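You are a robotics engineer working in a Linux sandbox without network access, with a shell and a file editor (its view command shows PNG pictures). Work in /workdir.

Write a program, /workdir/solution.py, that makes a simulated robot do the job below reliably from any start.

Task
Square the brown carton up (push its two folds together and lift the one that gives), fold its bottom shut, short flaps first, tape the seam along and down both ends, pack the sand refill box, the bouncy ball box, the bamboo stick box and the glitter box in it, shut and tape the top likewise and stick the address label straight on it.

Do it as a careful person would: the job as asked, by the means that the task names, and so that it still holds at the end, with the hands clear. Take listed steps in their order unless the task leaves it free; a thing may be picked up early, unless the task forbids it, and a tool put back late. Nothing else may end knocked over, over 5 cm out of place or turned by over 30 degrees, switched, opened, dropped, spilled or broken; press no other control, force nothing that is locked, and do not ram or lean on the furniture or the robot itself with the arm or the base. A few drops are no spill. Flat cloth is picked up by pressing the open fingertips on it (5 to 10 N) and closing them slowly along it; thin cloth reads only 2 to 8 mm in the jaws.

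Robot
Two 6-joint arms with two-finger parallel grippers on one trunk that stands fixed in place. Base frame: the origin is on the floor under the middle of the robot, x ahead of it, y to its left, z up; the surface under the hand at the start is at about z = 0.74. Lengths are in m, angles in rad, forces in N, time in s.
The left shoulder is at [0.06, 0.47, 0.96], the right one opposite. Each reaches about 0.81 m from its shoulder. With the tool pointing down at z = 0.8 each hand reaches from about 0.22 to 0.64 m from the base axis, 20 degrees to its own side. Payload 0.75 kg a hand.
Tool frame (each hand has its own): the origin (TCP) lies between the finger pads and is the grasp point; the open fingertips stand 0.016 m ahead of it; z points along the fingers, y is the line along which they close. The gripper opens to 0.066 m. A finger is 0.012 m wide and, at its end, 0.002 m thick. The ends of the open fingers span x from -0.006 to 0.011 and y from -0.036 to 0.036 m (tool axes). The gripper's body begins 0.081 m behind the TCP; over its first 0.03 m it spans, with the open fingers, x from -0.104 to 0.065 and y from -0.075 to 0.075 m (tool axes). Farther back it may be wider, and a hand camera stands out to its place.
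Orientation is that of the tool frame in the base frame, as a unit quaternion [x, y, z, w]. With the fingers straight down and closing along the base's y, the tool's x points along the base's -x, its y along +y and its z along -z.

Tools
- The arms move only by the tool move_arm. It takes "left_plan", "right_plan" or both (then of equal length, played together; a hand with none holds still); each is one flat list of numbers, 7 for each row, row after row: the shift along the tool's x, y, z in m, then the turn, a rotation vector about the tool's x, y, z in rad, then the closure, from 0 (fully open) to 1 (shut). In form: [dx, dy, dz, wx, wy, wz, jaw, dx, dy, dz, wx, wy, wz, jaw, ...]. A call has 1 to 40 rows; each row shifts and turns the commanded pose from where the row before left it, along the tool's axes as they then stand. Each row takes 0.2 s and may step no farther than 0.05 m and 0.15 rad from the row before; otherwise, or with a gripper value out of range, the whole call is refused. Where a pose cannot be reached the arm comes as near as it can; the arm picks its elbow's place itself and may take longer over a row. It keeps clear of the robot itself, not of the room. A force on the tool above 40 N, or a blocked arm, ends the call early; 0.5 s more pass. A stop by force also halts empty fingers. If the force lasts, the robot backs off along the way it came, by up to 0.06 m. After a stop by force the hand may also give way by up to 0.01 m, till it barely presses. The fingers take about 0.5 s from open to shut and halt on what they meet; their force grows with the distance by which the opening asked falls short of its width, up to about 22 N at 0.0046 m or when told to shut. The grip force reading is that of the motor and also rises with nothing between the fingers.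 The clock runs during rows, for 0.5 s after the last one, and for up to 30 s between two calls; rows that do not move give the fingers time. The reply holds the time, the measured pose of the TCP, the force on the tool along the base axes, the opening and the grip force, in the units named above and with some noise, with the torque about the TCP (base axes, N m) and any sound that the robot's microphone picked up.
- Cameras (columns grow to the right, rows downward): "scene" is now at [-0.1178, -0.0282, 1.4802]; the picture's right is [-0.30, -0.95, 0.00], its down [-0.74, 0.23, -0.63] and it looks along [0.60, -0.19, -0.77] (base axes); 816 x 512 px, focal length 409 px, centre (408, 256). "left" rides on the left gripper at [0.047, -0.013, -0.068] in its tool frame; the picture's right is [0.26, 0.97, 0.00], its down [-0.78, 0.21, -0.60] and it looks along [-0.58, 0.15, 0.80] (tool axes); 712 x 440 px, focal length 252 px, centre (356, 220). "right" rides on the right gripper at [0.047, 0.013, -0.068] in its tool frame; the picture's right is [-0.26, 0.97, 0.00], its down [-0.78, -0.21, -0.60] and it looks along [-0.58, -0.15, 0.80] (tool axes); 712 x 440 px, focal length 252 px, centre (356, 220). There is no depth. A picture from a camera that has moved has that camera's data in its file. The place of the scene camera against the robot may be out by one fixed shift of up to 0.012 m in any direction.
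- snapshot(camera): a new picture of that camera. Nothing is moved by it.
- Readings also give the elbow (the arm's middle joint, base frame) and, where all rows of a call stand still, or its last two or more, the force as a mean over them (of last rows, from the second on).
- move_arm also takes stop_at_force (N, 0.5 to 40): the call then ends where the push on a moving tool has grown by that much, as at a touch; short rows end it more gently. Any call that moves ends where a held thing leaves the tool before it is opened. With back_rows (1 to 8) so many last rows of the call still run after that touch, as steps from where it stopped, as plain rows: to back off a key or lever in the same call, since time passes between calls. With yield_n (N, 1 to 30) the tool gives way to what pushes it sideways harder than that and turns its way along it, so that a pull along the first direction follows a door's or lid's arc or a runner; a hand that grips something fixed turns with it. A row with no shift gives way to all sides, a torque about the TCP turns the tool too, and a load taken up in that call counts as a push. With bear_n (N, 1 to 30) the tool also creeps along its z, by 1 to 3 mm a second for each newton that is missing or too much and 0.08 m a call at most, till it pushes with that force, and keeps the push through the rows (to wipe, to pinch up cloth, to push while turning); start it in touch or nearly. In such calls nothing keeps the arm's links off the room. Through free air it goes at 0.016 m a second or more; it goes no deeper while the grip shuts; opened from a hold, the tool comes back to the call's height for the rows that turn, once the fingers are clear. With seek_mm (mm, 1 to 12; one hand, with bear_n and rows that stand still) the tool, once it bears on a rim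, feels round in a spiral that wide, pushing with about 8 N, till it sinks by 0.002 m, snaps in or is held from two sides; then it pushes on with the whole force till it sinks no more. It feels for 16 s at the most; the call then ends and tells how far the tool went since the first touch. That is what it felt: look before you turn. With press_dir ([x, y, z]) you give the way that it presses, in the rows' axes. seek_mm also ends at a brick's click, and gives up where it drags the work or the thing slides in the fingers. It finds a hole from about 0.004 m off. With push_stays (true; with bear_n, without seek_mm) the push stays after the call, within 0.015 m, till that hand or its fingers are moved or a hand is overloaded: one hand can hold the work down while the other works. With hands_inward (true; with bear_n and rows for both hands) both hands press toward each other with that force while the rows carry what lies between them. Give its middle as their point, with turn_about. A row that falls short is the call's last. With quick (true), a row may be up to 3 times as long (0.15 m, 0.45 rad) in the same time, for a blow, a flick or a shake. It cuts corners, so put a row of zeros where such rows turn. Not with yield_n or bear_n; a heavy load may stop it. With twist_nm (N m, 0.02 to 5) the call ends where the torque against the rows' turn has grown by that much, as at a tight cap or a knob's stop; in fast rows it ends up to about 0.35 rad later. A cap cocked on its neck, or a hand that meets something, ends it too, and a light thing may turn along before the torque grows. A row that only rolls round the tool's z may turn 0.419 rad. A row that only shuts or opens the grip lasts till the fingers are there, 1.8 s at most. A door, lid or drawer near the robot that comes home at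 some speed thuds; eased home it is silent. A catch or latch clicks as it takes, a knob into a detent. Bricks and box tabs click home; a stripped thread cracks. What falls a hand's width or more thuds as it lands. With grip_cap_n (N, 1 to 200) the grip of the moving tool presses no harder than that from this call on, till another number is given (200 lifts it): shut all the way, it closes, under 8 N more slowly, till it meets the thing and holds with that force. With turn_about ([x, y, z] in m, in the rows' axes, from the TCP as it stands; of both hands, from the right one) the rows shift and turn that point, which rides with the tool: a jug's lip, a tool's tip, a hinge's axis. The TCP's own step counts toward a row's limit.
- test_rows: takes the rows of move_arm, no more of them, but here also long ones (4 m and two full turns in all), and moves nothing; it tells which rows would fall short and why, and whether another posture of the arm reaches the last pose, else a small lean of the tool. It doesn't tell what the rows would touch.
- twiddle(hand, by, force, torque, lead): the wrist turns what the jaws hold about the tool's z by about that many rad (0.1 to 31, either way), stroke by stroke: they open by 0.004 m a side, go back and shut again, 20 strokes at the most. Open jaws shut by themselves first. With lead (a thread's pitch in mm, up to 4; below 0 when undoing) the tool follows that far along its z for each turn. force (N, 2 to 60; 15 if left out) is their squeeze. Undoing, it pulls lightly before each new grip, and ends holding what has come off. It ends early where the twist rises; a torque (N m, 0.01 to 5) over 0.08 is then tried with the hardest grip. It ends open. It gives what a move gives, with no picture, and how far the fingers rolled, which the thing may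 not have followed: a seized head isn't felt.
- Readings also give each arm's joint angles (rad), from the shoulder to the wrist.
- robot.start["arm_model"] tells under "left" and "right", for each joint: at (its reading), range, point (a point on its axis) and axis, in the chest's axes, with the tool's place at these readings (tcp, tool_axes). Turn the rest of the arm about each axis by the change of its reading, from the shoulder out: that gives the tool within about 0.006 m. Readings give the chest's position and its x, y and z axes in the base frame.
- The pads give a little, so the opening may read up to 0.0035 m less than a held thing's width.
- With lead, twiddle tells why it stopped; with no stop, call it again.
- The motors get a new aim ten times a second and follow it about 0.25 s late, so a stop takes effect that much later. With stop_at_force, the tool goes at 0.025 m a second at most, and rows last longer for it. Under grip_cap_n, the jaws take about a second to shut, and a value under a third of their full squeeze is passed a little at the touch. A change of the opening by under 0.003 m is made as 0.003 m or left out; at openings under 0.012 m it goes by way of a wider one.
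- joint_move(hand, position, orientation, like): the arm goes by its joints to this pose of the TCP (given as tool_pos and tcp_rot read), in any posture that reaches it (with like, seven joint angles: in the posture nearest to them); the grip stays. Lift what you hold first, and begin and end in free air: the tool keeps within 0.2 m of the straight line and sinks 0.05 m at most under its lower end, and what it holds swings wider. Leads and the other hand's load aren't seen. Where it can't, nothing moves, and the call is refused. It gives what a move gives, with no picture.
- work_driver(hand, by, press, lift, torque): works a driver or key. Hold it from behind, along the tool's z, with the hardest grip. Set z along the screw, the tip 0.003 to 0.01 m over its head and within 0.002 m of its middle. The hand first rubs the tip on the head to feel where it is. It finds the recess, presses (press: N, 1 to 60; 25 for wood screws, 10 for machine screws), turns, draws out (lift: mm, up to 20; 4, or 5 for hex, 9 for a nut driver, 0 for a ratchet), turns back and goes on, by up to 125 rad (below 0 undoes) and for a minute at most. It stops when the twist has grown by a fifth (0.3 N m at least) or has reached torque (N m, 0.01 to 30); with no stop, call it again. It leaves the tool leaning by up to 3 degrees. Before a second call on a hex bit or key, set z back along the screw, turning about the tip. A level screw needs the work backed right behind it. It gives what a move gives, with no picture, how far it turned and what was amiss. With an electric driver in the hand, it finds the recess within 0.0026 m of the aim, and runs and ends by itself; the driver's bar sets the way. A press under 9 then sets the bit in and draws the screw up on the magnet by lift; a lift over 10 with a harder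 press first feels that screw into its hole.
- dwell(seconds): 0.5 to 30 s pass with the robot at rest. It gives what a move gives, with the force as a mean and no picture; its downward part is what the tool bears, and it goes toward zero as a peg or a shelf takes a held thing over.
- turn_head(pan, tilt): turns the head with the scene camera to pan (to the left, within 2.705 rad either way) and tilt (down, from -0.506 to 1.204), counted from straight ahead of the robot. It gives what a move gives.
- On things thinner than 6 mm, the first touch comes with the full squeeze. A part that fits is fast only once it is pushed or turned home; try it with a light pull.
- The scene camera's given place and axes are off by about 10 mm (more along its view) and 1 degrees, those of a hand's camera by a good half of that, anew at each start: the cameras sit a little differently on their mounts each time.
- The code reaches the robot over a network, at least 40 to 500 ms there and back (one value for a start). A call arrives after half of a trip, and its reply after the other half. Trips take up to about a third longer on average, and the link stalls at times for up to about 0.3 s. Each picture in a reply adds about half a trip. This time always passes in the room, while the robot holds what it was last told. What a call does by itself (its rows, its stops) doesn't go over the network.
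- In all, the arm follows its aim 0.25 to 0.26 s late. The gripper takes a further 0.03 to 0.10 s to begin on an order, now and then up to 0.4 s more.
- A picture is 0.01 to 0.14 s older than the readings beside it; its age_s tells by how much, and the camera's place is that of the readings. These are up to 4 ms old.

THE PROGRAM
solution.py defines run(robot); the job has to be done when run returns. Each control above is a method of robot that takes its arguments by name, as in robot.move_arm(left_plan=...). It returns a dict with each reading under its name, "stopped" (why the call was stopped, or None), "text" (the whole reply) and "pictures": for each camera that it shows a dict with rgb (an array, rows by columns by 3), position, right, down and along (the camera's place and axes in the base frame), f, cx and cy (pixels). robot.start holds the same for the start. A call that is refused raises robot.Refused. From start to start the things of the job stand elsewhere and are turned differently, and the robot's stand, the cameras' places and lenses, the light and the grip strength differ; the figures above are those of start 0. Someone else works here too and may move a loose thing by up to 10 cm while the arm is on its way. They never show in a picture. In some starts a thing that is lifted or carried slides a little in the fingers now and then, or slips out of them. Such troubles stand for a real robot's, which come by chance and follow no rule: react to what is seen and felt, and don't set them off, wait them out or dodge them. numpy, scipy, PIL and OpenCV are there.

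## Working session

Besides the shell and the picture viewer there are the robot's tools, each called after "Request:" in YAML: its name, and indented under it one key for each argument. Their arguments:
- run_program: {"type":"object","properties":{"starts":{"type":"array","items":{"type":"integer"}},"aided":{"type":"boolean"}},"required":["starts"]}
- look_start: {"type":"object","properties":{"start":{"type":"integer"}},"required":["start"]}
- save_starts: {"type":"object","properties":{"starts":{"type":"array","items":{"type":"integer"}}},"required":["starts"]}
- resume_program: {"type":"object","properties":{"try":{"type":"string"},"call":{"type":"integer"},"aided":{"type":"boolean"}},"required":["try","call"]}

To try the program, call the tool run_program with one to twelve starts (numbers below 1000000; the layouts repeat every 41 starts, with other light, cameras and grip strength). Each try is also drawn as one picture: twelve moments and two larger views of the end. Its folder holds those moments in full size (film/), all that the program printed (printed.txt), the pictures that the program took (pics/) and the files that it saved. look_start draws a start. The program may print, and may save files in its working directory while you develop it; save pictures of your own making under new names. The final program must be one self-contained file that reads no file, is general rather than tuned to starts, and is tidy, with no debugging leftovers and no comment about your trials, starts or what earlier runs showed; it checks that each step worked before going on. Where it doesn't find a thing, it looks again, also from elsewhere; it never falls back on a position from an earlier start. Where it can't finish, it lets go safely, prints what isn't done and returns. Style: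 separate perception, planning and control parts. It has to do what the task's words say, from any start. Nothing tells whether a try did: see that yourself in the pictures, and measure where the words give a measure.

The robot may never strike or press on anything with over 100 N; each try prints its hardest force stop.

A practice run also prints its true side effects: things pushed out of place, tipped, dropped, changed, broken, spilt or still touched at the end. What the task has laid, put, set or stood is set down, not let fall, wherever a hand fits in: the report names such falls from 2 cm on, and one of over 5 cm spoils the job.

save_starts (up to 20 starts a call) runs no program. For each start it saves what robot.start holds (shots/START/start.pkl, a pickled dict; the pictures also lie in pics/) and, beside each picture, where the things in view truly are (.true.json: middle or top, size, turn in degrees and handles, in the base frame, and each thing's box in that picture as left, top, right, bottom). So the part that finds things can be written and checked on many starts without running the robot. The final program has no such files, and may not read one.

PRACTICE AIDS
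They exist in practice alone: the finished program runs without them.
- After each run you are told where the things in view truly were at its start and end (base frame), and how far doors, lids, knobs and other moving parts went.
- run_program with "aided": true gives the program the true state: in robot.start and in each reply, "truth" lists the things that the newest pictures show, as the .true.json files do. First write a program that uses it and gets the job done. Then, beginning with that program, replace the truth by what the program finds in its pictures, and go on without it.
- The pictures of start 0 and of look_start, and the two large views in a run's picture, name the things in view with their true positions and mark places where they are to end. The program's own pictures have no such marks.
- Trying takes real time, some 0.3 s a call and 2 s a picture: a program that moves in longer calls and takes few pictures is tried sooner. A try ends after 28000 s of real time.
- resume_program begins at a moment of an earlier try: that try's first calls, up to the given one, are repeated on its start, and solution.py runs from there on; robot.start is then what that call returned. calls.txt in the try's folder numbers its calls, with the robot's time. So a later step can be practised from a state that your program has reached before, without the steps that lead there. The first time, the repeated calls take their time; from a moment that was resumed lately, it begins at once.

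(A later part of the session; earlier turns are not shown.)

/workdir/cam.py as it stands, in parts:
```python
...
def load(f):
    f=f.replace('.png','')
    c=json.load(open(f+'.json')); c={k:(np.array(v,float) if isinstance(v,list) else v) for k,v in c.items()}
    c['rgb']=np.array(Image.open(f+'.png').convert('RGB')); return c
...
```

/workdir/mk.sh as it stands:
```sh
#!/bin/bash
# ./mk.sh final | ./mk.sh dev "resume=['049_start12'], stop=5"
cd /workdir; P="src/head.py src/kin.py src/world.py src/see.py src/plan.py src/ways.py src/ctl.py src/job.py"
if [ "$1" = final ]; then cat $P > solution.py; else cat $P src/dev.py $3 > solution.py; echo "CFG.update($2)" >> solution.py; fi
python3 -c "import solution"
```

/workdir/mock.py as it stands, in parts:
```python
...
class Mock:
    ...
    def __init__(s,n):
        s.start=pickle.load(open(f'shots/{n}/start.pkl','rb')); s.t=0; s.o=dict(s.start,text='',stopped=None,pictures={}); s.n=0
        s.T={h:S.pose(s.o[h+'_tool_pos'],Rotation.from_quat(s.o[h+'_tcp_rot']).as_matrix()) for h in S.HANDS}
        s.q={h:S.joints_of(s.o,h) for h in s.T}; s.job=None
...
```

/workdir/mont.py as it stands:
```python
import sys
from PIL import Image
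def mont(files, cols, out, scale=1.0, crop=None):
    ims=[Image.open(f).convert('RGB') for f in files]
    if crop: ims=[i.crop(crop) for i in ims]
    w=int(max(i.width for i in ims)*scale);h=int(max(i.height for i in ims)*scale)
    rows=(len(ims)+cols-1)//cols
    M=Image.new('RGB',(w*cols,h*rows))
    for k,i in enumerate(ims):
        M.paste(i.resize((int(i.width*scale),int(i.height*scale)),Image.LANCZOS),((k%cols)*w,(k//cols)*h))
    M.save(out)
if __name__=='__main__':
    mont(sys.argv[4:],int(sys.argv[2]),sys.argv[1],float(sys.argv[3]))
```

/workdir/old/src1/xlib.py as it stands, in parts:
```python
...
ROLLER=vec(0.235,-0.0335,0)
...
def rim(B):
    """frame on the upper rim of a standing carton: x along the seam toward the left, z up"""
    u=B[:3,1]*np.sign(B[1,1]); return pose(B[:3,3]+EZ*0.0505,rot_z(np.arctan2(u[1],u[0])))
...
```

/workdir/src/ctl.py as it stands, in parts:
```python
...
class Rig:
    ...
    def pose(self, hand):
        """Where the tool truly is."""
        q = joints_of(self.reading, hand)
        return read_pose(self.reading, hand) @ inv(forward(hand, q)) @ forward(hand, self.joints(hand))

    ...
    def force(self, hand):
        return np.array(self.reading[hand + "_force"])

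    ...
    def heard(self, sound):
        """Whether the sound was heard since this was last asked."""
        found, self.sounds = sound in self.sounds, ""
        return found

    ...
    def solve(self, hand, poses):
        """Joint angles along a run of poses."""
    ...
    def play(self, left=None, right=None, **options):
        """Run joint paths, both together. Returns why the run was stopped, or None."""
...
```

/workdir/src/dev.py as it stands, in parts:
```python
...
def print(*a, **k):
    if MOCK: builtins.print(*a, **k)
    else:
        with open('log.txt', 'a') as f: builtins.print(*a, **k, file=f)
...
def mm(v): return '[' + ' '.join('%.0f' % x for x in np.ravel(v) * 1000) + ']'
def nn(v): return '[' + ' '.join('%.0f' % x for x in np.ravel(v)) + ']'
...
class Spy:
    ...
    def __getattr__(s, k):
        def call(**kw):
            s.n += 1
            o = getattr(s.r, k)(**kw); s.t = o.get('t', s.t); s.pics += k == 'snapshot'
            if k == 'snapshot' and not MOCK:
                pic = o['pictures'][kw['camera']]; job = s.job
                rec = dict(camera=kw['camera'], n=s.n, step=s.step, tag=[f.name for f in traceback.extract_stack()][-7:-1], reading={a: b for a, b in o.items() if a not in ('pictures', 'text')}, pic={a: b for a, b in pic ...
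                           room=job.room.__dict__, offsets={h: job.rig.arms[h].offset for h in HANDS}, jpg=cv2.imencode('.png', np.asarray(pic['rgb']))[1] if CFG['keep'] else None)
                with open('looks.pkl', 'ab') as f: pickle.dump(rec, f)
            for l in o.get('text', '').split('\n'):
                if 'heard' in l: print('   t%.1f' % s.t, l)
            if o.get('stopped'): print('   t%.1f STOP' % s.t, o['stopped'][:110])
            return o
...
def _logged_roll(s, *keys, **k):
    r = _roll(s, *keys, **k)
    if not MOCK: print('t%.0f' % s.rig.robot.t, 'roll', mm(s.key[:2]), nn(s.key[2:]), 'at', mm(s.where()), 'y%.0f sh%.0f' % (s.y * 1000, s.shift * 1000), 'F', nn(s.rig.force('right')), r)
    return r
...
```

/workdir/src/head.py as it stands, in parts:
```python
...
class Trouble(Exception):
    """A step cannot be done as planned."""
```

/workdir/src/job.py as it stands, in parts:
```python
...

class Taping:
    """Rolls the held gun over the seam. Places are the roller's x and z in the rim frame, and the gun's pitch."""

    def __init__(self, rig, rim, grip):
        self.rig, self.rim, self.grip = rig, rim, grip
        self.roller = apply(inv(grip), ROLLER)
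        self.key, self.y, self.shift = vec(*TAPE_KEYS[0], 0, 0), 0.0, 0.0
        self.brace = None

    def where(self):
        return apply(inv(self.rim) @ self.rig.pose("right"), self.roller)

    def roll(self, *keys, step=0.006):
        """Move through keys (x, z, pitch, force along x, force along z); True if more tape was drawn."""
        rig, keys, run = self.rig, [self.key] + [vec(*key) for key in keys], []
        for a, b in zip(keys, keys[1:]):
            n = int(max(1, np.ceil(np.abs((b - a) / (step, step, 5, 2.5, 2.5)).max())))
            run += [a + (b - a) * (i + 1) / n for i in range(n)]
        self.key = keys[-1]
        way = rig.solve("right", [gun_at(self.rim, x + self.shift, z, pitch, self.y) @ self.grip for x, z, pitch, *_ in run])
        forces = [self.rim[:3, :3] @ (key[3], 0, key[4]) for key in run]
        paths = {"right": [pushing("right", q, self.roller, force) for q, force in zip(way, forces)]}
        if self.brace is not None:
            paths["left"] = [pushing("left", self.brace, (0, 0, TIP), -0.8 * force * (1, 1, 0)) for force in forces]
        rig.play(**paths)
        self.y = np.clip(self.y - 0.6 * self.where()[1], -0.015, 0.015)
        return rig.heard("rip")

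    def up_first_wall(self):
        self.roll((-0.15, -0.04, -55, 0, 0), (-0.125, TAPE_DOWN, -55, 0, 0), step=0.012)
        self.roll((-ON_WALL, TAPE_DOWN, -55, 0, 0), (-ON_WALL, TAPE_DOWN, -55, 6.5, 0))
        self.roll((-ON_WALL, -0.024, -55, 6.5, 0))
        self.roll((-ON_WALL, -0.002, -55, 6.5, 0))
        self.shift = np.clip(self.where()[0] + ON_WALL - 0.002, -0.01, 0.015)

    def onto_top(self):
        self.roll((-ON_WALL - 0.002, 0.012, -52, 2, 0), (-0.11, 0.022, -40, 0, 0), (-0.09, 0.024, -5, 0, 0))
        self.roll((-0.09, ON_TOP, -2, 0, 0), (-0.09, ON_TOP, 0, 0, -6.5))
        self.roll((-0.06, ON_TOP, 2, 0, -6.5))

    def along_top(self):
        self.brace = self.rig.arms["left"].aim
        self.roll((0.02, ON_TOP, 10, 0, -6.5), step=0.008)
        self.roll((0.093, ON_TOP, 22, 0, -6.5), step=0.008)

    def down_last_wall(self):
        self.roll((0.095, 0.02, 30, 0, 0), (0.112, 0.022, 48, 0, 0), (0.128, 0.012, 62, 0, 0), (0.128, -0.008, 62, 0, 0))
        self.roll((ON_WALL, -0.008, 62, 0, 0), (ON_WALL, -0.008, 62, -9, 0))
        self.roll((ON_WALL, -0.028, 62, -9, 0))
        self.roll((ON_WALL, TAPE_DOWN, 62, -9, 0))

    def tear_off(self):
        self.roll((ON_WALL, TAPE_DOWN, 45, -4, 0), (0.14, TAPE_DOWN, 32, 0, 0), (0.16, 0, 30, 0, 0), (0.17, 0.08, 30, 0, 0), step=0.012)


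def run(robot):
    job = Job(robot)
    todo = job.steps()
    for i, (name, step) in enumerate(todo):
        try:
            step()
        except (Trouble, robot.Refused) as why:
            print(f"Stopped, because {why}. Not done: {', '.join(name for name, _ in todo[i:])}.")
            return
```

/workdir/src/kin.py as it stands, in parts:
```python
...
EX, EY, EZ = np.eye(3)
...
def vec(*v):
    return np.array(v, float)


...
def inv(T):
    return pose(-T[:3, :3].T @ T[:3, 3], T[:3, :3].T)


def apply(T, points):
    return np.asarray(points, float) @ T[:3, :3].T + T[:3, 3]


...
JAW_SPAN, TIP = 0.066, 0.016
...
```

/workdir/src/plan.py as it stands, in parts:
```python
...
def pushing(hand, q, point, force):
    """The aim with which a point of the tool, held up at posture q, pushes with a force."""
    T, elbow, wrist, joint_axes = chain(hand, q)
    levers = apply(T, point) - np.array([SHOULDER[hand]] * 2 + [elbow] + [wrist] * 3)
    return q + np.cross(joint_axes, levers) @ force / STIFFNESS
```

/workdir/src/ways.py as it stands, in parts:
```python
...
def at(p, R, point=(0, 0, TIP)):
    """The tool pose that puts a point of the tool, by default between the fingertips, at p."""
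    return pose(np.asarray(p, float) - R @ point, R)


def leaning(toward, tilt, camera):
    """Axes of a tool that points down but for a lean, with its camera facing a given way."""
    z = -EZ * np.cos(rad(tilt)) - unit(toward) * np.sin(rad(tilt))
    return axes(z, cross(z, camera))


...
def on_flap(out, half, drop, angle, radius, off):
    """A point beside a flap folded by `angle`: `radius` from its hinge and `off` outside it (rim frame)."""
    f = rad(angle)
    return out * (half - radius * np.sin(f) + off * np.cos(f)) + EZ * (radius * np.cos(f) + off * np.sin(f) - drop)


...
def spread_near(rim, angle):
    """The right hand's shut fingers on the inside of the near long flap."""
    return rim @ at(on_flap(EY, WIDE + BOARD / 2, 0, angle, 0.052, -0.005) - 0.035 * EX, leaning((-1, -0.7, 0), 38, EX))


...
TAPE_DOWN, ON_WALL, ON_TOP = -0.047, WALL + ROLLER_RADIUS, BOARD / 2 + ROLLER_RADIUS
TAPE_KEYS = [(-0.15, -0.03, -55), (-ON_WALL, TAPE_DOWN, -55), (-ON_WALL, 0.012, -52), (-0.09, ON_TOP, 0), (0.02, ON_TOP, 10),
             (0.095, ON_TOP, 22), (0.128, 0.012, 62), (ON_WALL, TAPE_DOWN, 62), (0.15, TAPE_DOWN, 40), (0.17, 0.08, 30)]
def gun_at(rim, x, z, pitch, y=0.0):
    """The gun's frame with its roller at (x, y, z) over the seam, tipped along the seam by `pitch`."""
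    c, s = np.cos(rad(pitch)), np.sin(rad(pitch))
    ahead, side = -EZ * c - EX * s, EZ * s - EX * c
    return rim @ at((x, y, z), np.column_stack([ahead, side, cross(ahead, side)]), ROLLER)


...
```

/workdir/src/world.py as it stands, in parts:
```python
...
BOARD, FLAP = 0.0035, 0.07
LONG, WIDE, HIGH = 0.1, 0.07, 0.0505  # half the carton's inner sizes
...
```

View /tmp/a.png

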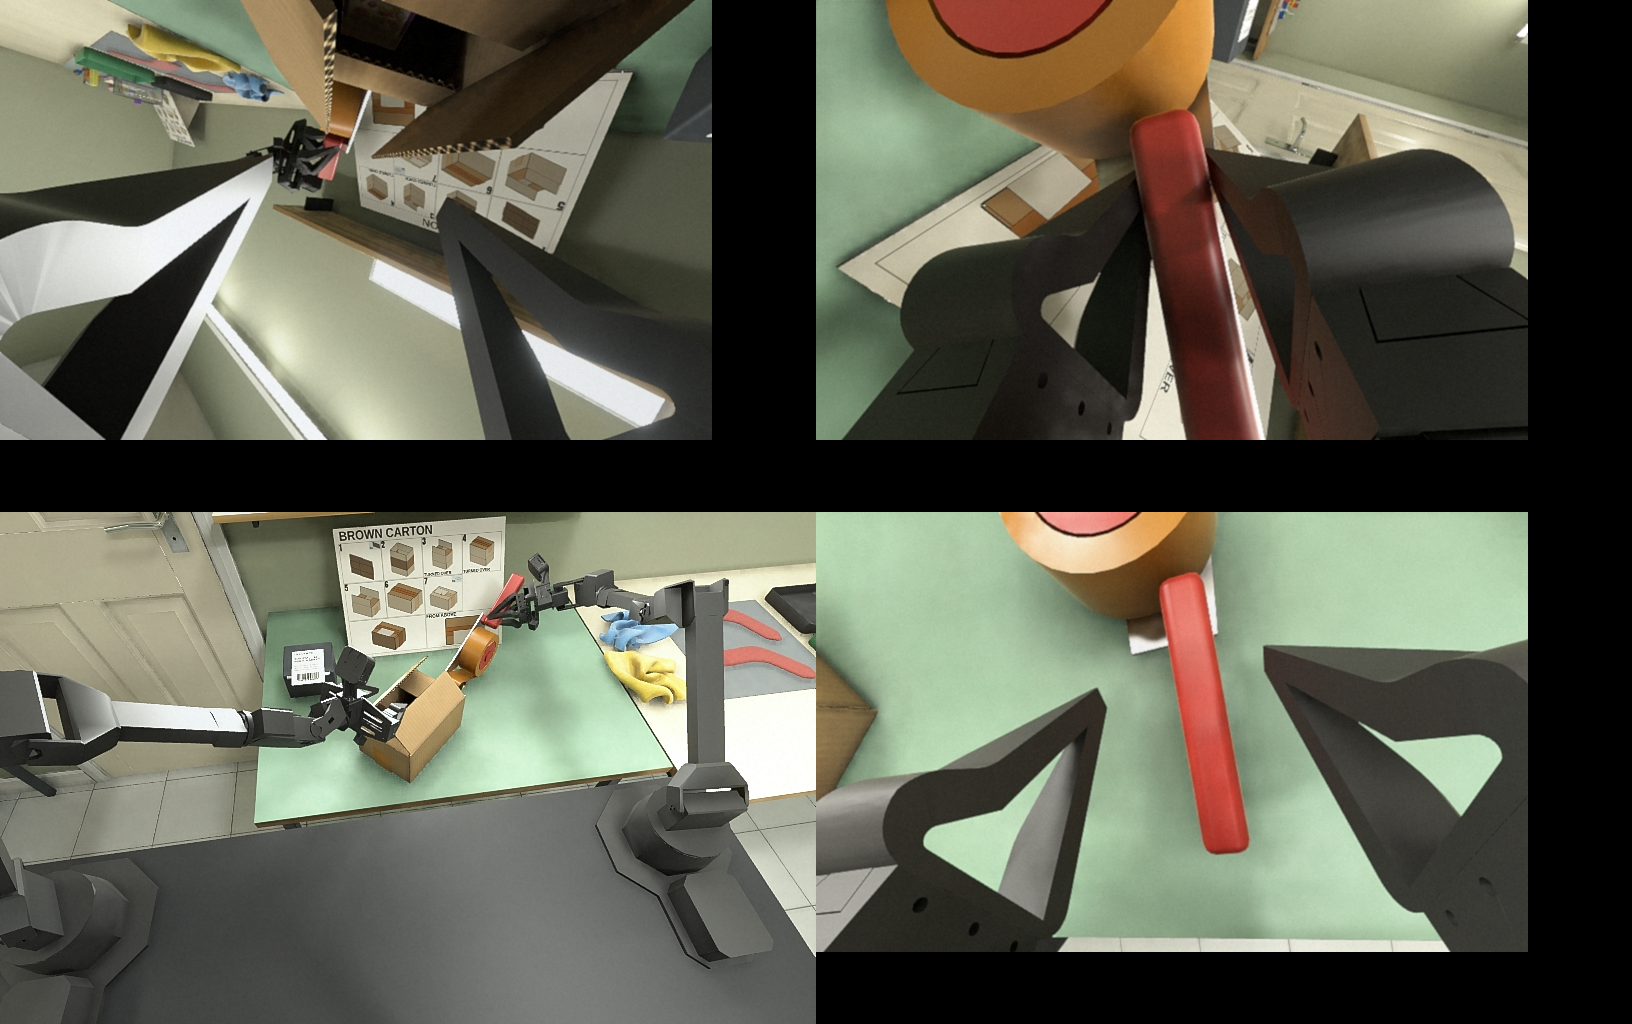

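```bash
cd /workdir; python3 - <<'E'
import json,glob,cv2,numpy as np
out=[]
for n in range(31):
    for c in ('right',):
        d=json.load(open(f'shots/{n}/pics/000_{c}.true.json'))
        for t in d['things']:
            if 'gun' in t['name'] and 'box' in t:
                b=t['box']; out.append((min(b[1],440-b[3],b[0]),(b[2]-b[0])*(b[3]-b[1]),n,c,b))
out=[o for o in out if o[0]>3]; out.sort(key=lambda o:-o[1]); print(out[:6])
ims=[]
for _,_,n,c,b in out[:4]:
    im=cv2.imread(f'shots/{n}/pics/000_{c}.png'); cx,cy=(b[0]+b[2])//2,(b[1]+b[3])//2
    p=cv2.getRectSubPix(im,(230,230),(cx,cy)); ims.append(cv2.resize(p,None,fx=2.2,fy=2.2,interpolation=cv2.INTER_CUBIC))
cv2.imwrite('/tmp/a.png',np.hstack(ims[:3]))
E
grep -n "gun\|GUN\|blade" old/src1/*.py | head -30
```

```text
[(70, 37310, 12, 'right', [70, 82, 252, 287]), (81, 23408, 24, 'right', [81, 177, 235, 329]), (80, 19256, 18, 'right', [80, 182, 246, 298])]
old/src1/x0.py:41:    # over the gun, camera straight down
old/src1/x14.py:5:    S=rim(B); H=gungrasp(); bl=blocks(a,B,th,(0.105,0.1205))
old/src1/x14.py:8:    def G(x,z,p): return S@gunat([x,0,z],EX,p)@H
old/src1/x14.py:11:    a.prepare(bl,left=[L(0.08),L(0)],right=way); a.settle(*HANDS); a.snap(); print(*gunerr(a,H))
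old/src1/x14.py:13:    def show(): extra(a); R=apply(inv(S)@a.pose('right')@inv(H),ROLLER); print('   roller',np.round(R*1000),'F',np.round(S[:3,:3].T@a.force('right')),'Fl',np.round(S[:3,:3].T@a.force('left')),*gunerr(a,H)[1:4:2])
old/src1/x15.py:5:        H=gungrasp(t,al); H[2,3]=z; a.snap(); T=gunframe(a)@H; a.set_jaw('right',0.05)
old/src1/x15.py:7:        a.go(right=T@pose([0,0,-0.04])); a.settle('right'); a.go(right=T,shift=0.015); a.settle('right'); a.grip(right=0); a.snap(); print('variant',t,al,z,a.opening('right'),*gunerr(a,H)[1:4:2],a.reading['right_grasp_force'])
old/src1/x15.py:8:        a.go(right=shifted(T,[0,0,0.02]),shift=0.005); a.snap(); print('  2cm',*gunerr(a,H)[1:4:2],a.thing('red tape gun')['tilt'],a.force('right'),a.reading['right_wrist_torque'])
old/src1/x15.py:9:        a.go(right=shifted(T,[0,0,0.08]),shift=0.02); a.snap(); print('  8cm',*gunerr(a,H)[1:4:2],a.thing('red tape gun')['tilt'],a.force('right'),a.reading['right_wrist_torque'],deg(turn_of(T[:3,:3].T@a.pose('right')[:3,:3])))
old/src1/x15.py:10:        robot.dwell(seconds=2); a.snap(); print('  2 s',*gunerr(a,H)[1:4:2],a.thing('red tape gun')['tilt'])
old/src1/x16.py:3:    B=pose([0.376,-0.074,0.861],rot_z(rad(45.8))@rot_y(np.pi/2)); S=rim(B); H=gungrasp()
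old/src1/x16.py:4:    def G(x,z,p): return S@gunat([x,-0.003,z],EX,p)@H
old/src1/x16.py:5:    def show(): extra(a); R=apply(inv(S)@a.pose('right')@inv(H),ROLLER); print('   roller',np.round(R*1000),'F',np.round(S[:3,:3].T@a.force('right')),'Fl',np.round(S[:3,:3].T@a.force('left')),*gunerr(a,H)[1:4:2])
old/src1/x17.py:3:    B=pose([0.376,-0.074,0.861],rot_z(rad(45.8))@rot_y(np.pi/2)); S=rim(B); H=gungrasp()
old/src1/x17.py:4:    def G(x,z,p,y=-0.006): return S@gunat([x,y,z],EX,p)@H
old/src1/x17.py:8:        print('t%.0f'%a.reading['t'],'roller',np.round(R*1000),'axis',np.round(deg(Gn[:3,2]))[[0,2]],'F',np.round(S[:3,:3].T@a.force('right')),*gunerr(a,H)[1:4:2],c['centre'],c['yaw'])
old/src1/x18.py:3:    B=pose([0.376,-0.074,0.861],rot_z(rad(45.8))@rot_y(np.pi/2)); S=rim(B); H=gungrasp()
old/src1/x18.py:4:    def G(x,z,p,y=-0.003): return S@gunat([x,y,z],EX,p)@H
old/src1/x18.py:8:        print('t%.0f'%a.reading['t'],'roller',np.round(R*1000,1),'axis',np.round(deg(Gn[:3,2]),1)[[0,2]],'F',np.round(S[:3,:3].T@a.force('right')),*gunerr(a,H)[1:4:2],c['centre'],c['yaw'],[a.thing('brown carton %s bottom flap'%k)['now'] for k in('front','back')])
old/src1/x20.py:3:    B=pose([0.376,-0.074,0.861],rot_z(rad(45.8))@rot_y(np.pi/2)); S=rim(B); H=gungrasp()
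old/src1/x20.py:4:    def G(x,z,p,y=-0.003): return S@gunat([x,y,z],EX,p)@H
old/src1/x20.py:9:        print('t%.0f'%a.reading['t'],'cmd',np.round(apply(inv(S)@a.aim('right')@inv(H),ROLLER)*1000),'at',np.round(R*1000),'F',np.round(S[:3,:3].T@a.force('right')),'dq',np.round((a.joints('right')-a.arms['right'].aim)*1000),'Jx',np.round(J[:,0]*100),'Jz',np.round(J[:,2]*100),*gunerr(a,H)[1:4:2],c['centre'][:2])
old/src1/x21.py:3:    B=pose([0.376,-0.074,0.861],rot_z(rad(45.8))@rot_y(np.pi/2)); S=rim(B); H=gungrasp(); tipG=apply(inv(H),ROLLER)
old/src1/x21.py:4:    def G(x,z,p): return S@gunat([x,Y[0],z],EX,p)@H
old/src1/x21.py:16:        print('t%.0f'%a.reading['t'],np.array(cur),'at',np.round(R*1000),'Y%.0f'%(Y[0]*1000),'dq',np.round((a.joints('right')-a.arms['right'].aim)*1000),*gunerr(a,H)[1:4:2],c['centre'][:2]); return R
old/src1/x21.py:36:    a.grip(right=0.05); a.go(right=T@pose([0,0,-0.07])); a.arms['right'].load=None; a.state(also=['gun'])
old/src1/x22.py:3:    B=pose([0.372,-0.071,0.861],rot_z(rad(45.8))@rot_y(np.pi/2)); S=rim(B); H=gungrasp(); tipG=apply(inv(H),ROLLER)
old/src1/x22.py:4:    def G(x,z,p): return S@gunat([x,Y[0],z],EX,p)@H
old/src1/x22.py:16:        print('t%.0f'%a.reading['t'],np.array(cur),'at',np.round(R*1000),'F',np.round(a.force('right')),'dq',np.round((a.joints('right')-a.arms['right'].aim)*1000),*gunerr(a,H)[1:4:2],c['centre'][:2]); return R
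old/src1/x22.py:25:    a.grip(right=0.05); a.go(right=T@pose([0,0,-0.07])); a.arms['right'].load=None; a.state(also=['gun'])
```

View /tmp/a.png

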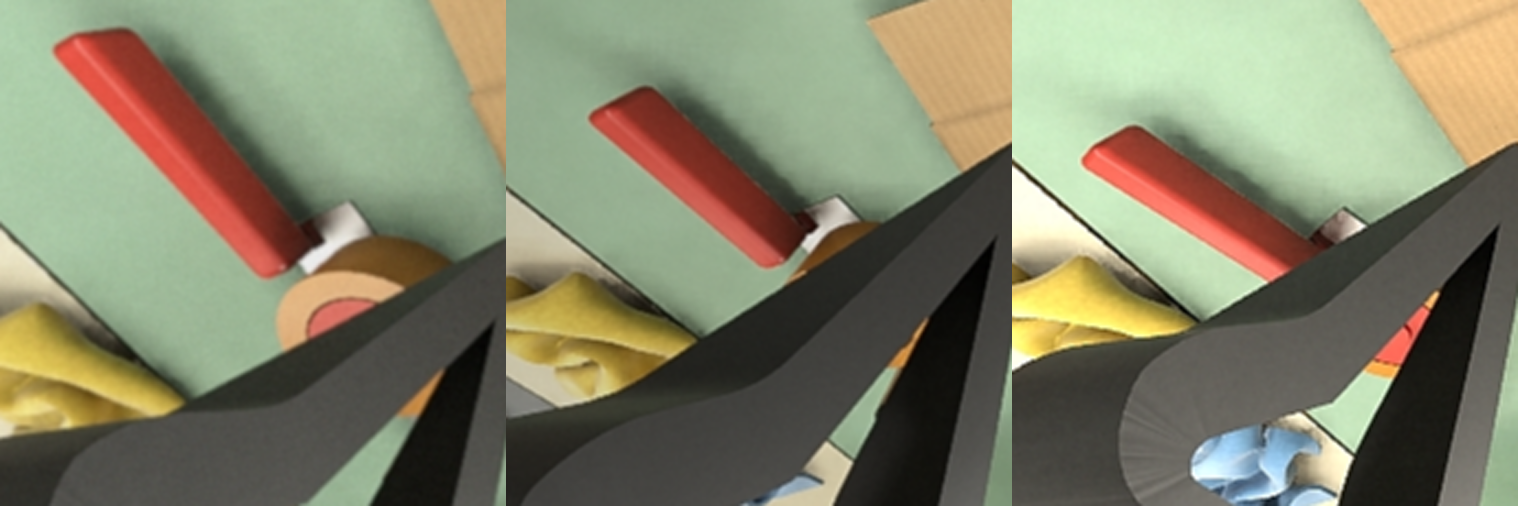

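```bash
cd /workdir; sed -n 36,52p old/src1/x0.py; ls runs | head -5; ls runs/000*/pics runs/001*/pics | head -70 | tr '\n' ' '
```

```text
    D=frame([0,0,-1],[0,1,0])
    o=a.go('right',[0.35,-0.3,1.05],D); print(o['text']); print(list(o))
    for i in range(3): a.go('right',[0.35,-0.3,1.05],D)
    o=a.go('left',[0.4,0.3,1.05],D)
    o=robot.snapshot(camera='scene'); print(o['text']); print(list(o)); print(json.dumps(o.get('truth')))
    # over the gun, camera straight down
    T=frame([-0.58,0,-0.8],[0,1,0])
    for p,R in [([0.42,-0.45,0.93],D),([0.5,-0.45,0.88],T),([0.52,-0.45,0.84],T),([0.5,-0.45,0.95],D)]:
        a.go('right',p,R); o=robot.snapshot(camera='right')
    print(json.dumps(o.get('truth')))
    a.go('right',[0.5,-0.36,0.9],frame([0,0,-1],[1,0,0]))
    a.go('right',[0.5,-0.33,0.82],frame([0,0,-1],[1,0,0]));robot.snapshot(camera='right')
    a.go('right',[0.5,-0.33,0.95],frame([0,0,-1],[1,0,0]))
    a.go('right',[0.5,-0.55,0.95],frame([0,0,-1],[0,1,0]))
    a.go('right',[0.5,-0.58,0.82],frame([0,0,-1],[-1,0,0]));robot.snapshot(camera='right')
    a.go('right',[0.5,-0.58,1.0],frame([0,0,-1],[-1,0,0]))
    a.go('left',[0.5,0.13,0.9],D);robot.snapshot(camera='left')
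003_start1
004_start12
005_start12
006_start12
007_start12ls: cannot access 'runs/000*/pics': No such file or directory
ls: cannot access 'runs/001*/pics': No such file or directory
```

```bash
cd /workdir; ls runs/003_start1/pics runs/004_start12/pics | grep png | tr '\n' ' '; ls old; python3 mont.py /tmp/a.png 3 0.8 $(ls runs/003_start1/pics/*right.png | head -6)
```

```text
000_left.png 000_right.png 000_scene.png 000_left.png 000_right.png 000_scene.png 007_scene.png 009_right.png 011_right.png 014_right.png 016_right.png 020_right.png 025_right.png 029_left.png 031_left.png 036_scene.png mock.py
src1
```

View /tmp/a.png

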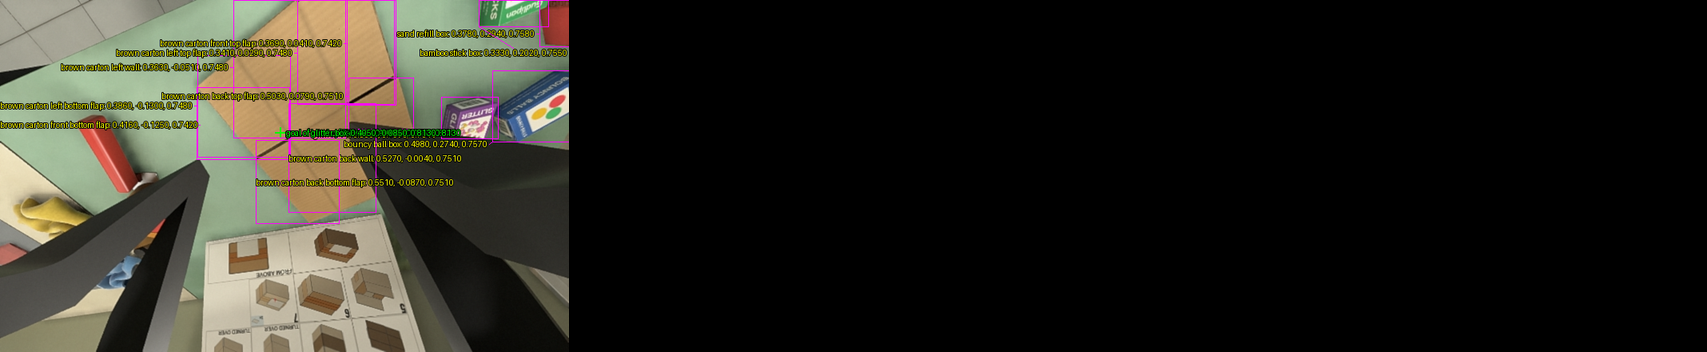

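```bash
cd /workdir; P=runs/004_start12/pics; python3 mont.py /tmp/a.png 2 1 $P/009_right.png $P/014_right.png $P/020_right.png $P/025_right.png
```

```text
(no output)
```

View /tmp/a.png

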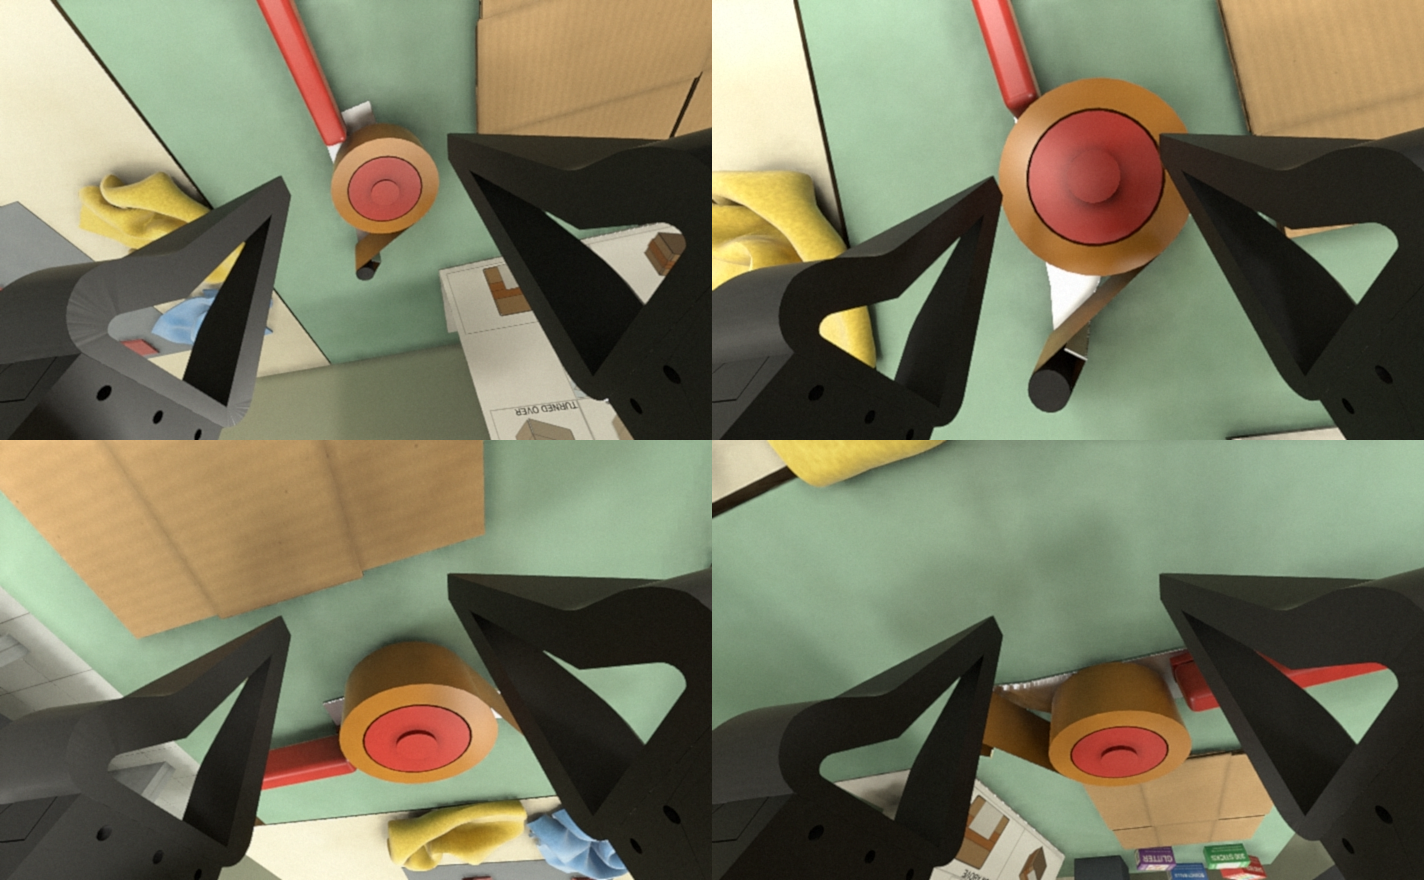

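```bash
cd /workdir; sed -n 1,23p runs/055_start12/log.txt | cut -c1-200; grep -A22 "## 8" runs/054_start12/log.txt | cut -c1-210
```

```text
## 8 spread the top flaps: t355 call 241 pics 0 real 0
t363 carton at[396 -98 793] yaw105 up1.00 th91 fl[-0 0 -0 1] l[443 5 931]e[2 1 -1]F[-7 5 3]o40 r[371 -143 945]e[2 -1 2]F[4 2 4]o0
t383 carton at[384 -96 793] yaw102 up1.00 th91 fl[1 -6 -0 -25] l[479 14 920]e[-1 0 -4]F[12 -9 -5]o30 r[370 -146 940]e[1 -3 -3]F[-2 -1 -6]o0
t385 carton at[384 -96 793] yaw102 up1.00 th91 fl[1 -6 -0 -25] l[474 13 923]e[2 2 -1]F[-12 9 2]o40 r[356 -140 943]e[2 -2 -0]F[14 8 -0]o0
t412 carton at[380 -94 793] yaw100 up1.00 th91 fl[0 -14 -0 -27] l[474 14 920]e[1 2 -4]F[14 -10 -5]o31 r[356 -139 941]e[2 -1 -2]F[-2 -0 -6]o0
## 9 pack the boxes: t412 call 275 pics 12 real 117
t424 sand refill box [-13 52 851] moved [2 0 0] 1
t448 carton at[378 -96 793] yaw101 up1.00 th91 fl[0 -14 -0 -29] l[390 306 1132]e[-5 -1 -3]F[3 1 -1]o31 r[373 -49 930]e[1 -0 3]F[-2 -3 -7]o62
t454 bouncy ball box [-13 -50 850] moved [2 2 0] 0
t470 carton at[377 -97 793] yaw100 up1.00 th91 fl[0 -14 -0 -30] l[390 307 1133]e[-6 -1 -2]F[2 -0 -1]o31 r[387 -139 925]e[1 1 -1]F[-1 -2 -7]o62
t474 bamboo stick box [70 56 848] moved [0 4 0] 0
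t494 carton at[377 -97 793] yaw100 up1.00 th91 fl[0 -14 -0 -30] l[390 306 1134]e[-6 -1 -1]F[1 -0 -0]o31 r[369 -53 923]e[-0 -2 2]F[-2 -2 -6]o56
t500 glitter box [70 -50 849] moved [0 2 0] 0
t516 carton at[377 -97 793] yaw100 up1.00 th91 fl[0 -14 -0 -30] l[389 306 1134]e[-6 -1 -0]F[0 -1 0]o31 r[383 -142 923]e[-2 -0 -0]F[-1 -3 -7]o58
## 10 set the carton for shutting: t516 call 346 pics 28 real 288
t524 carton at[377 -97 793] yaw100 up1.00 th91 fl[0 -14 -0 -30] l[358 41 815]e[6 1 2]F[-4 5 3]o66 r[406 -230 817]e[4 3 4]F[4 0 4]o66
t533 carton at[413 -89 792] yaw133 up1.00 th91 fl[0 -14 -0 -30] l[314 13 807]e[-3 -0 -5]F[4 -9 -9]o66 r[512 -195 812]e[0 -1 -0]F[-23 -6 2]o66
## 11 fold the top's short flaps: t533 call 360 pics 34 real 318
t541 carton at[413 -89 793] yaw133 up1.00 th91 fl[0 -14 -0 -30] l[321 5 880]e[-3 -0 2]F[-0 -1 5]o66 r[502 -186 875]e[1 -3 -2]F[16 5 -1]o66
t555 carton at[413 -90 792] yaw133 up1.00 th91 fl[64 -14 61 -30] l[351 -23 916]e[1 -1 -7]F[7 -11 -4]o66 r[474 -157 922]e[-2 -1 -1]F[-3 -2 -7]o66
## 12 fold the top's long flaps: t555 call 373 pics 40 real 360
t562 carton at[413 -90 793] yaw133 up1.00 th91 fl[64 -14 61 -30] l[369 76 899]e[-2 1 -6]F[4 -9 -8]o66 r[387 -147 933]e[-2 -2 -1]F[2 2 5]o66
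t593 carton at[416 -90 792] yaw134 up1.00 th91 fl[88 51 86 37] l[350 11 880]e[2 -1 -4]F[4 -8 -8]o30 r[377 -155 914]e[1 -2 -4]F[9 7 -2]o0
## 8 spread the top flaps: t355 call 241 pics 0 real 0
!! TROUBLE t355 spread the top flaps the left hand cannot work at [0.48 0.02 0.94] ['spread_flaps:1364', 'reach_runs:1116', 'reach_carton:1107', 'reach:1101', 'begin:1021']
```

```bash
cd /workdir; python3 - <<'E'
import re
s=open('src/job.py').read()
a=s.index('class Taping:'); b=s.index('def run(robot):')
new='''class Taping:
    """Rolls the held gun over the seam. Places are the roller's x and z in the rim frame, and the gun's pitch."""

    def __init__(self, rig, rim, grip):
        self.rig, self.rim, self.grip = rig, rim, grip
        self.roller = apply(inv(grip), ROLLER)
        self.key, self.trim, self.shift = vec(*TAPE_KEYS[0], 0, 0), vec(0, 0, 0.007), 0.0
        self.brace = rig.arms["left"].aim
        rig.heard("rip")

    def where(self):
        return apply(inv(self.rim) @ self.rig.pose("right"), self.roller) - self.shift * EX

    def roll(self, *keys, step=0.006):
        """Move through keys (x, z, pitch, force along x, force along z); True if more tape was laid."""
        rig, keys, run = self.rig, [self.key] + [vec(*key) for key in keys], []
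        for a, b in zip(keys, keys[1:]):
            n = int(max(1, np.ceil(np.abs((b - a) / (step, step, 5, 2.5, 2.5)).max())))
            run += [a + (b - a) * (i + 1) / n for i in range(n)]
        self.key, rim = keys[-1], self.rim @ pose(self.trim + self.shift * EX)
        way = rig.solve("right", [gun_at(rim, *key[:3]) @ self.grip for key in run])
        forces = [rim[:3, :3] @ (key[3], 0, key[4]) for key in run]
        rig.play(right=[pushing("right", q, self.roller, force) for q, force in zip(way, forces)],
                 left=[pushing("left", self.brace, (0, 0, TIP), -0.7 * force * (1, 1, 0)) for force in forces])
        x, z, _, force_x, force_z = self.key
        free = vec(force_x == 0, 1, force_z == 0)
        self.trim = np.clip(self.trim - 0.6 * free * (self.where() - (x, 0, z)), -0.018, 0.018)
        return rig.heard("rip")

    def up_first_wall(self):
        self.roll((-0.15, -0.04, -55, 0, 0), (-0.13, TAPE_DOWN, -55, 0, 0), step=0.012)
        for push in (5, 7.5, 10, 12.5, 15):
            if self.roll((-ON_WALL, TAPE_DOWN, -55, push, 0)):
                break
        else:
            raise Trouble("the tape does not stick")
        self.roll((-ON_WALL, -0.04, -55, push + 1.5, 0), (-ON_WALL, -0.024, -55, push + 1.5, 0))
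        self.roll((-ON_WALL, -0.004, -52, push + 1.5, 0))
        self.shift = np.clip(self.where()[0] + ON_WALL - 0.002, -0.01, 0.015)

    def onto_top(self):
        self.roll((-ON_WALL, 0.007, -38, 4, 0), (-0.109, 0.019, -18, 1, 0), (-0.1, ON_TOP + 0.005, -10, 0, 0))
        for x in (-0.088, -0.078, -0.066):
            self.roll((x, ON_TOP + 0.005, -3, 0, 0))
            if self.where()[0] > -0.096:
                self.roll((x + 0.004, ON_TOP, 0, 1, -3), (x + 0.014, ON_TOP, 1, 1, -6.5), (-0.05, ON_TOP, 2, 0, -6.5))
                if self.where()[2] > ON_TOP - 0.01:
                    return
            self.roll((self.where()[0] - 0.003, 0.032, -3, 0, 0))
        raise Trouble("the tape gun does not get onto the top")

    def along_top(self):
        self.brace = self.rig.arms["left"].aim
        for x, pitch in ((0.0, 8), (0.05, 15), (0.093, 24)):
            self.roll((x, ON_TOP, pitch, 0, -6.5), step=0.008)

    def down_last_wall(self):
        self.roll((0.103, ON_TOP, 38, 0, -2), (0.116, 0.014, 53, 0, 0), (0.128, 0.004, 62, 0, 0), (0.128, -0.008, 62, 0, 0))
        for push in (8, 12):
            laid = [self.roll((ON_WALL, z, 62, -push, 0)) for z in (-0.008, -0.028, TAPE_DOWN)]
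            if any(laid[1:]):
                return
            self.roll((0.128, TAPE_DOWN, 62, 0, 0), (0.128, -0.008, 62, 0, 0))

    def tear_off(self):
        self.roll((0.13, self.key[1], 45, 0, 0), (0.14, self.key[1], 32, 0, 0), (0.16, 0, 30, 0, 0), (0.17, 0.08, 30, 0, 0), step=0.012)


'''
s=s[:a]+new+s[b:]
open('src/job.py','w').write(s)
s=open('src/ways.py').read()
s=s.replace('''    return rim @ at(on_flap(EY, WIDE + BOARD / 2, 0, angle, 0.052, -0.005) - 0.035 * EX, leaning((-1, -0.7, 0), 38, EX))''','''    p = on_flap(EY, WIDE + BOARD / 2, 0, angle, 0.052, -0.005) + (-0.035, 0.00028 * max(0, -angle), 0)
    return rim @ at(p, leaning((-1, -0.7, 0), 38, EX))''')
open('src/ways.py','w').write(s)
s=open('src/dev.py').read()
s=s.replace("'y%.0f sh%.0f' % (s.y * 1000, s.shift * 1000), 'F', nn(s.rig.force('right')), r)","'trim', mm(s.trim), 'sh%.0f' % (s.shift * 1000), r)")
open('src/dev.py','w').write(s)
E
./mk.sh dev "" && timeout 300 python3 mock.py 12; cat cam.py an4.py | head -150; grep -n "CAM" old/src1/xlib.py | head; cat shots/12/pics/000_scene.json
```

```text
12 t 259 2:low merit {'left': 1.0, 'right': 0.3} | 3:jump left | 6:!! TROUBLE t259 tape the bottom the tape does not stick ['tape:1478', 'up_first_wall:1559']
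import json, numpy as np, cv2
from PIL import Image
def load(f):
    f=f.replace('.png','')
    c=json.load(open(f+'.json')); c={k:(np.array(v,float) if isinstance(v,list) else v) for k,v in c.items()}
    c['rgb']=np.array(Image.open(f+'.png').convert('RGB')); return c
def ray(c,u,v): return c['along']+c['right']*(u-c['cx'])/c['f']+c['down']*(v-c['cy'])/c['f']
def hit(c,u,v,z):
    d=ray(c,u,v); return c['position']+d*(z-c['position'][2])/d[2]
def proj(c,P):
    d=np.asarray(P,float)-c['position']; z=d@c['along']
    return np.stack([c['cx']+c['f']*(d@c['right'])/z,c['cy']+c['f']*(d@c['down'])/z],-1)
def top(c,z,x0,x1,y0,y1,res=0.001,grid=0.05):
    X,Y=np.meshgrid(np.arange(x1,x0,-res),np.arange(y1,y0,-res),indexing='ij')
    uv=proj(c,np.stack([X,Y,X*0+z],-1)).astype(np.float32)
    im=cv2.remap(c['rgb'],uv[...,0]-.5,uv[...,1]-.5,cv2.INTER_CUBIC)
    if grid:
        for x in np.arange(np.ceil(x0/grid)*grid,x1,grid):
            r=int((x1-x)/res); im[min(r,len(im)-1),::3]=(0,0,255); cv2.putText(im,'%.2f'%x,(0,r),0,0.35,(255,255,0))
        for y in np.arange(np.ceil(y0/grid)*grid,y1,grid):
            r=int((y1-y)/res); im[::3,min(r,im.shape[1]-1)]=(0,0,255); cv2.putText(im,'%.2f'%y,(r,10),0,0.35,(255,255,0))
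    return im
exec(open('an3.py').read().split('out={}')[0])
out=pickle.load(open('v/cal.pkl','rb'))
def grav(h,q):
    T,e,w,ax=chain(h,q); S=SHOULDER[h]
    ms=[((S+e)/2,0.8),((e+w)/2,0.75),(w+0.09*T[:3,2]-0.015*T[:3,0],0.75)]
    org=[S,S,e,e,w,w]; first=[0,0,1,1,2,2]
    return np.array([sum(np.cross(p-org[j],[0,0,-9.81*m])@ax[j] for p,m in ms[first[j]:]) for j in range(6)])
def fit(use):
  tot=[]
  for d,L in out.items():
    for h in HANDS:
        S=[l for l in L if l[0]==h and l[4].sum()>35]
        pre=[(joints_of(o,h),inv(tool_of(o,h))@T0,grav(h,joints_of(o,h))) for _,c,o,T0,*r in S]
        P=model(M0)[0]
        sig=np.r_[[0.03]*6,[0.004]*3,[0.012]*3,[0.005]*3,[0.04]*3,[0.02]*6,[0.02]*6]*np.repeat(np.array(use)+1e-6,[6,6,6,6,6])
        def res(x,full=True):
            x=x*sig; R=[]
            for (q,C,tau),(_,c,o,T0,g,uv,n,_) in zip(pre,S):
                dq=x[:6]+x[18:24]*tau+x[24:30]*np.tanh(tau/0.05)
                T=tool_of(o,h)@inv(forward(h,q))@forward(h,q+dq)@pose(x[12:15],turn(x[15:18]))@C@pose(x[6:9],turn(x[9:12]))
                R.append(((pr(T,c,P[g])-uv[g])*n[g]).sum(1))
            return np.concatenate(R)
        r=least_squares(lambda x:np.r_[res(x),x*2],np.zeros(30),loss='soft_l1'); x=r.x*sig*1000
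        print(d[-2:],h[0],'med px %.2f'%np.median(np.abs(res(r.x))),*[np.round(x[k*6:k*6+6]).astype(int) for k in range(5) if use[k]])
for use in ([1,1,0,0,0],): print(use); fit(use)
79:CAM={'left':pose([0.047,-0.013,-0.068],np.array([[0.26,0.97,0],[-0.78,0.21,-0.6],[-0.58,0.15,0.8]]).T),'right':pose([0.047,0.013,-0.068],np.array([[-0.26,0.97,0],[-0.78,-0.21,-0.6],[-0.58,-0.15,0.8]]).T)}
80:for h in CAM: CAM[h][:3,:3]=turn(turn_of(CAM[h][:3,:3]))
{"position": [-0.1106, -0.0086, 1.4845], "right": [-0.089, -0.996, 0.0], "down": [-0.7417, 0.0663, -0.6675], "along": [0.6648, -0.0594, -0.7446], "f": 392.0, "cx": 408.0, "cy": 256.0, "age_s": 0.029}
```

```bash
cd /workdir; sed -i "s/s.o=dict(s.start,text='',/s.o=dict(s.start,text='heard: rip',/" mock.py; sed -i "s/if 'heard' in l: print/if 'heard' in l and not MOCK: print/" src/dev.py; python3 - <<'E'
import cv2,numpy as np
ims=[]
for n in (0,1,3,8,10,14,17,22,28):
    im=cv2.imread(f'shots/{n}/pics/000_scene.png')[60:420,130:700]; cv2.putText(im,str(n),(5,20),0,0.7,(0,0,255),2); ims.append(im)
cv2.imwrite('/tmp/a.png',np.vstack([np.hstack(ims[i:i+3]) for i in (0,3,6)]))
E
```

```text
(no output)
```

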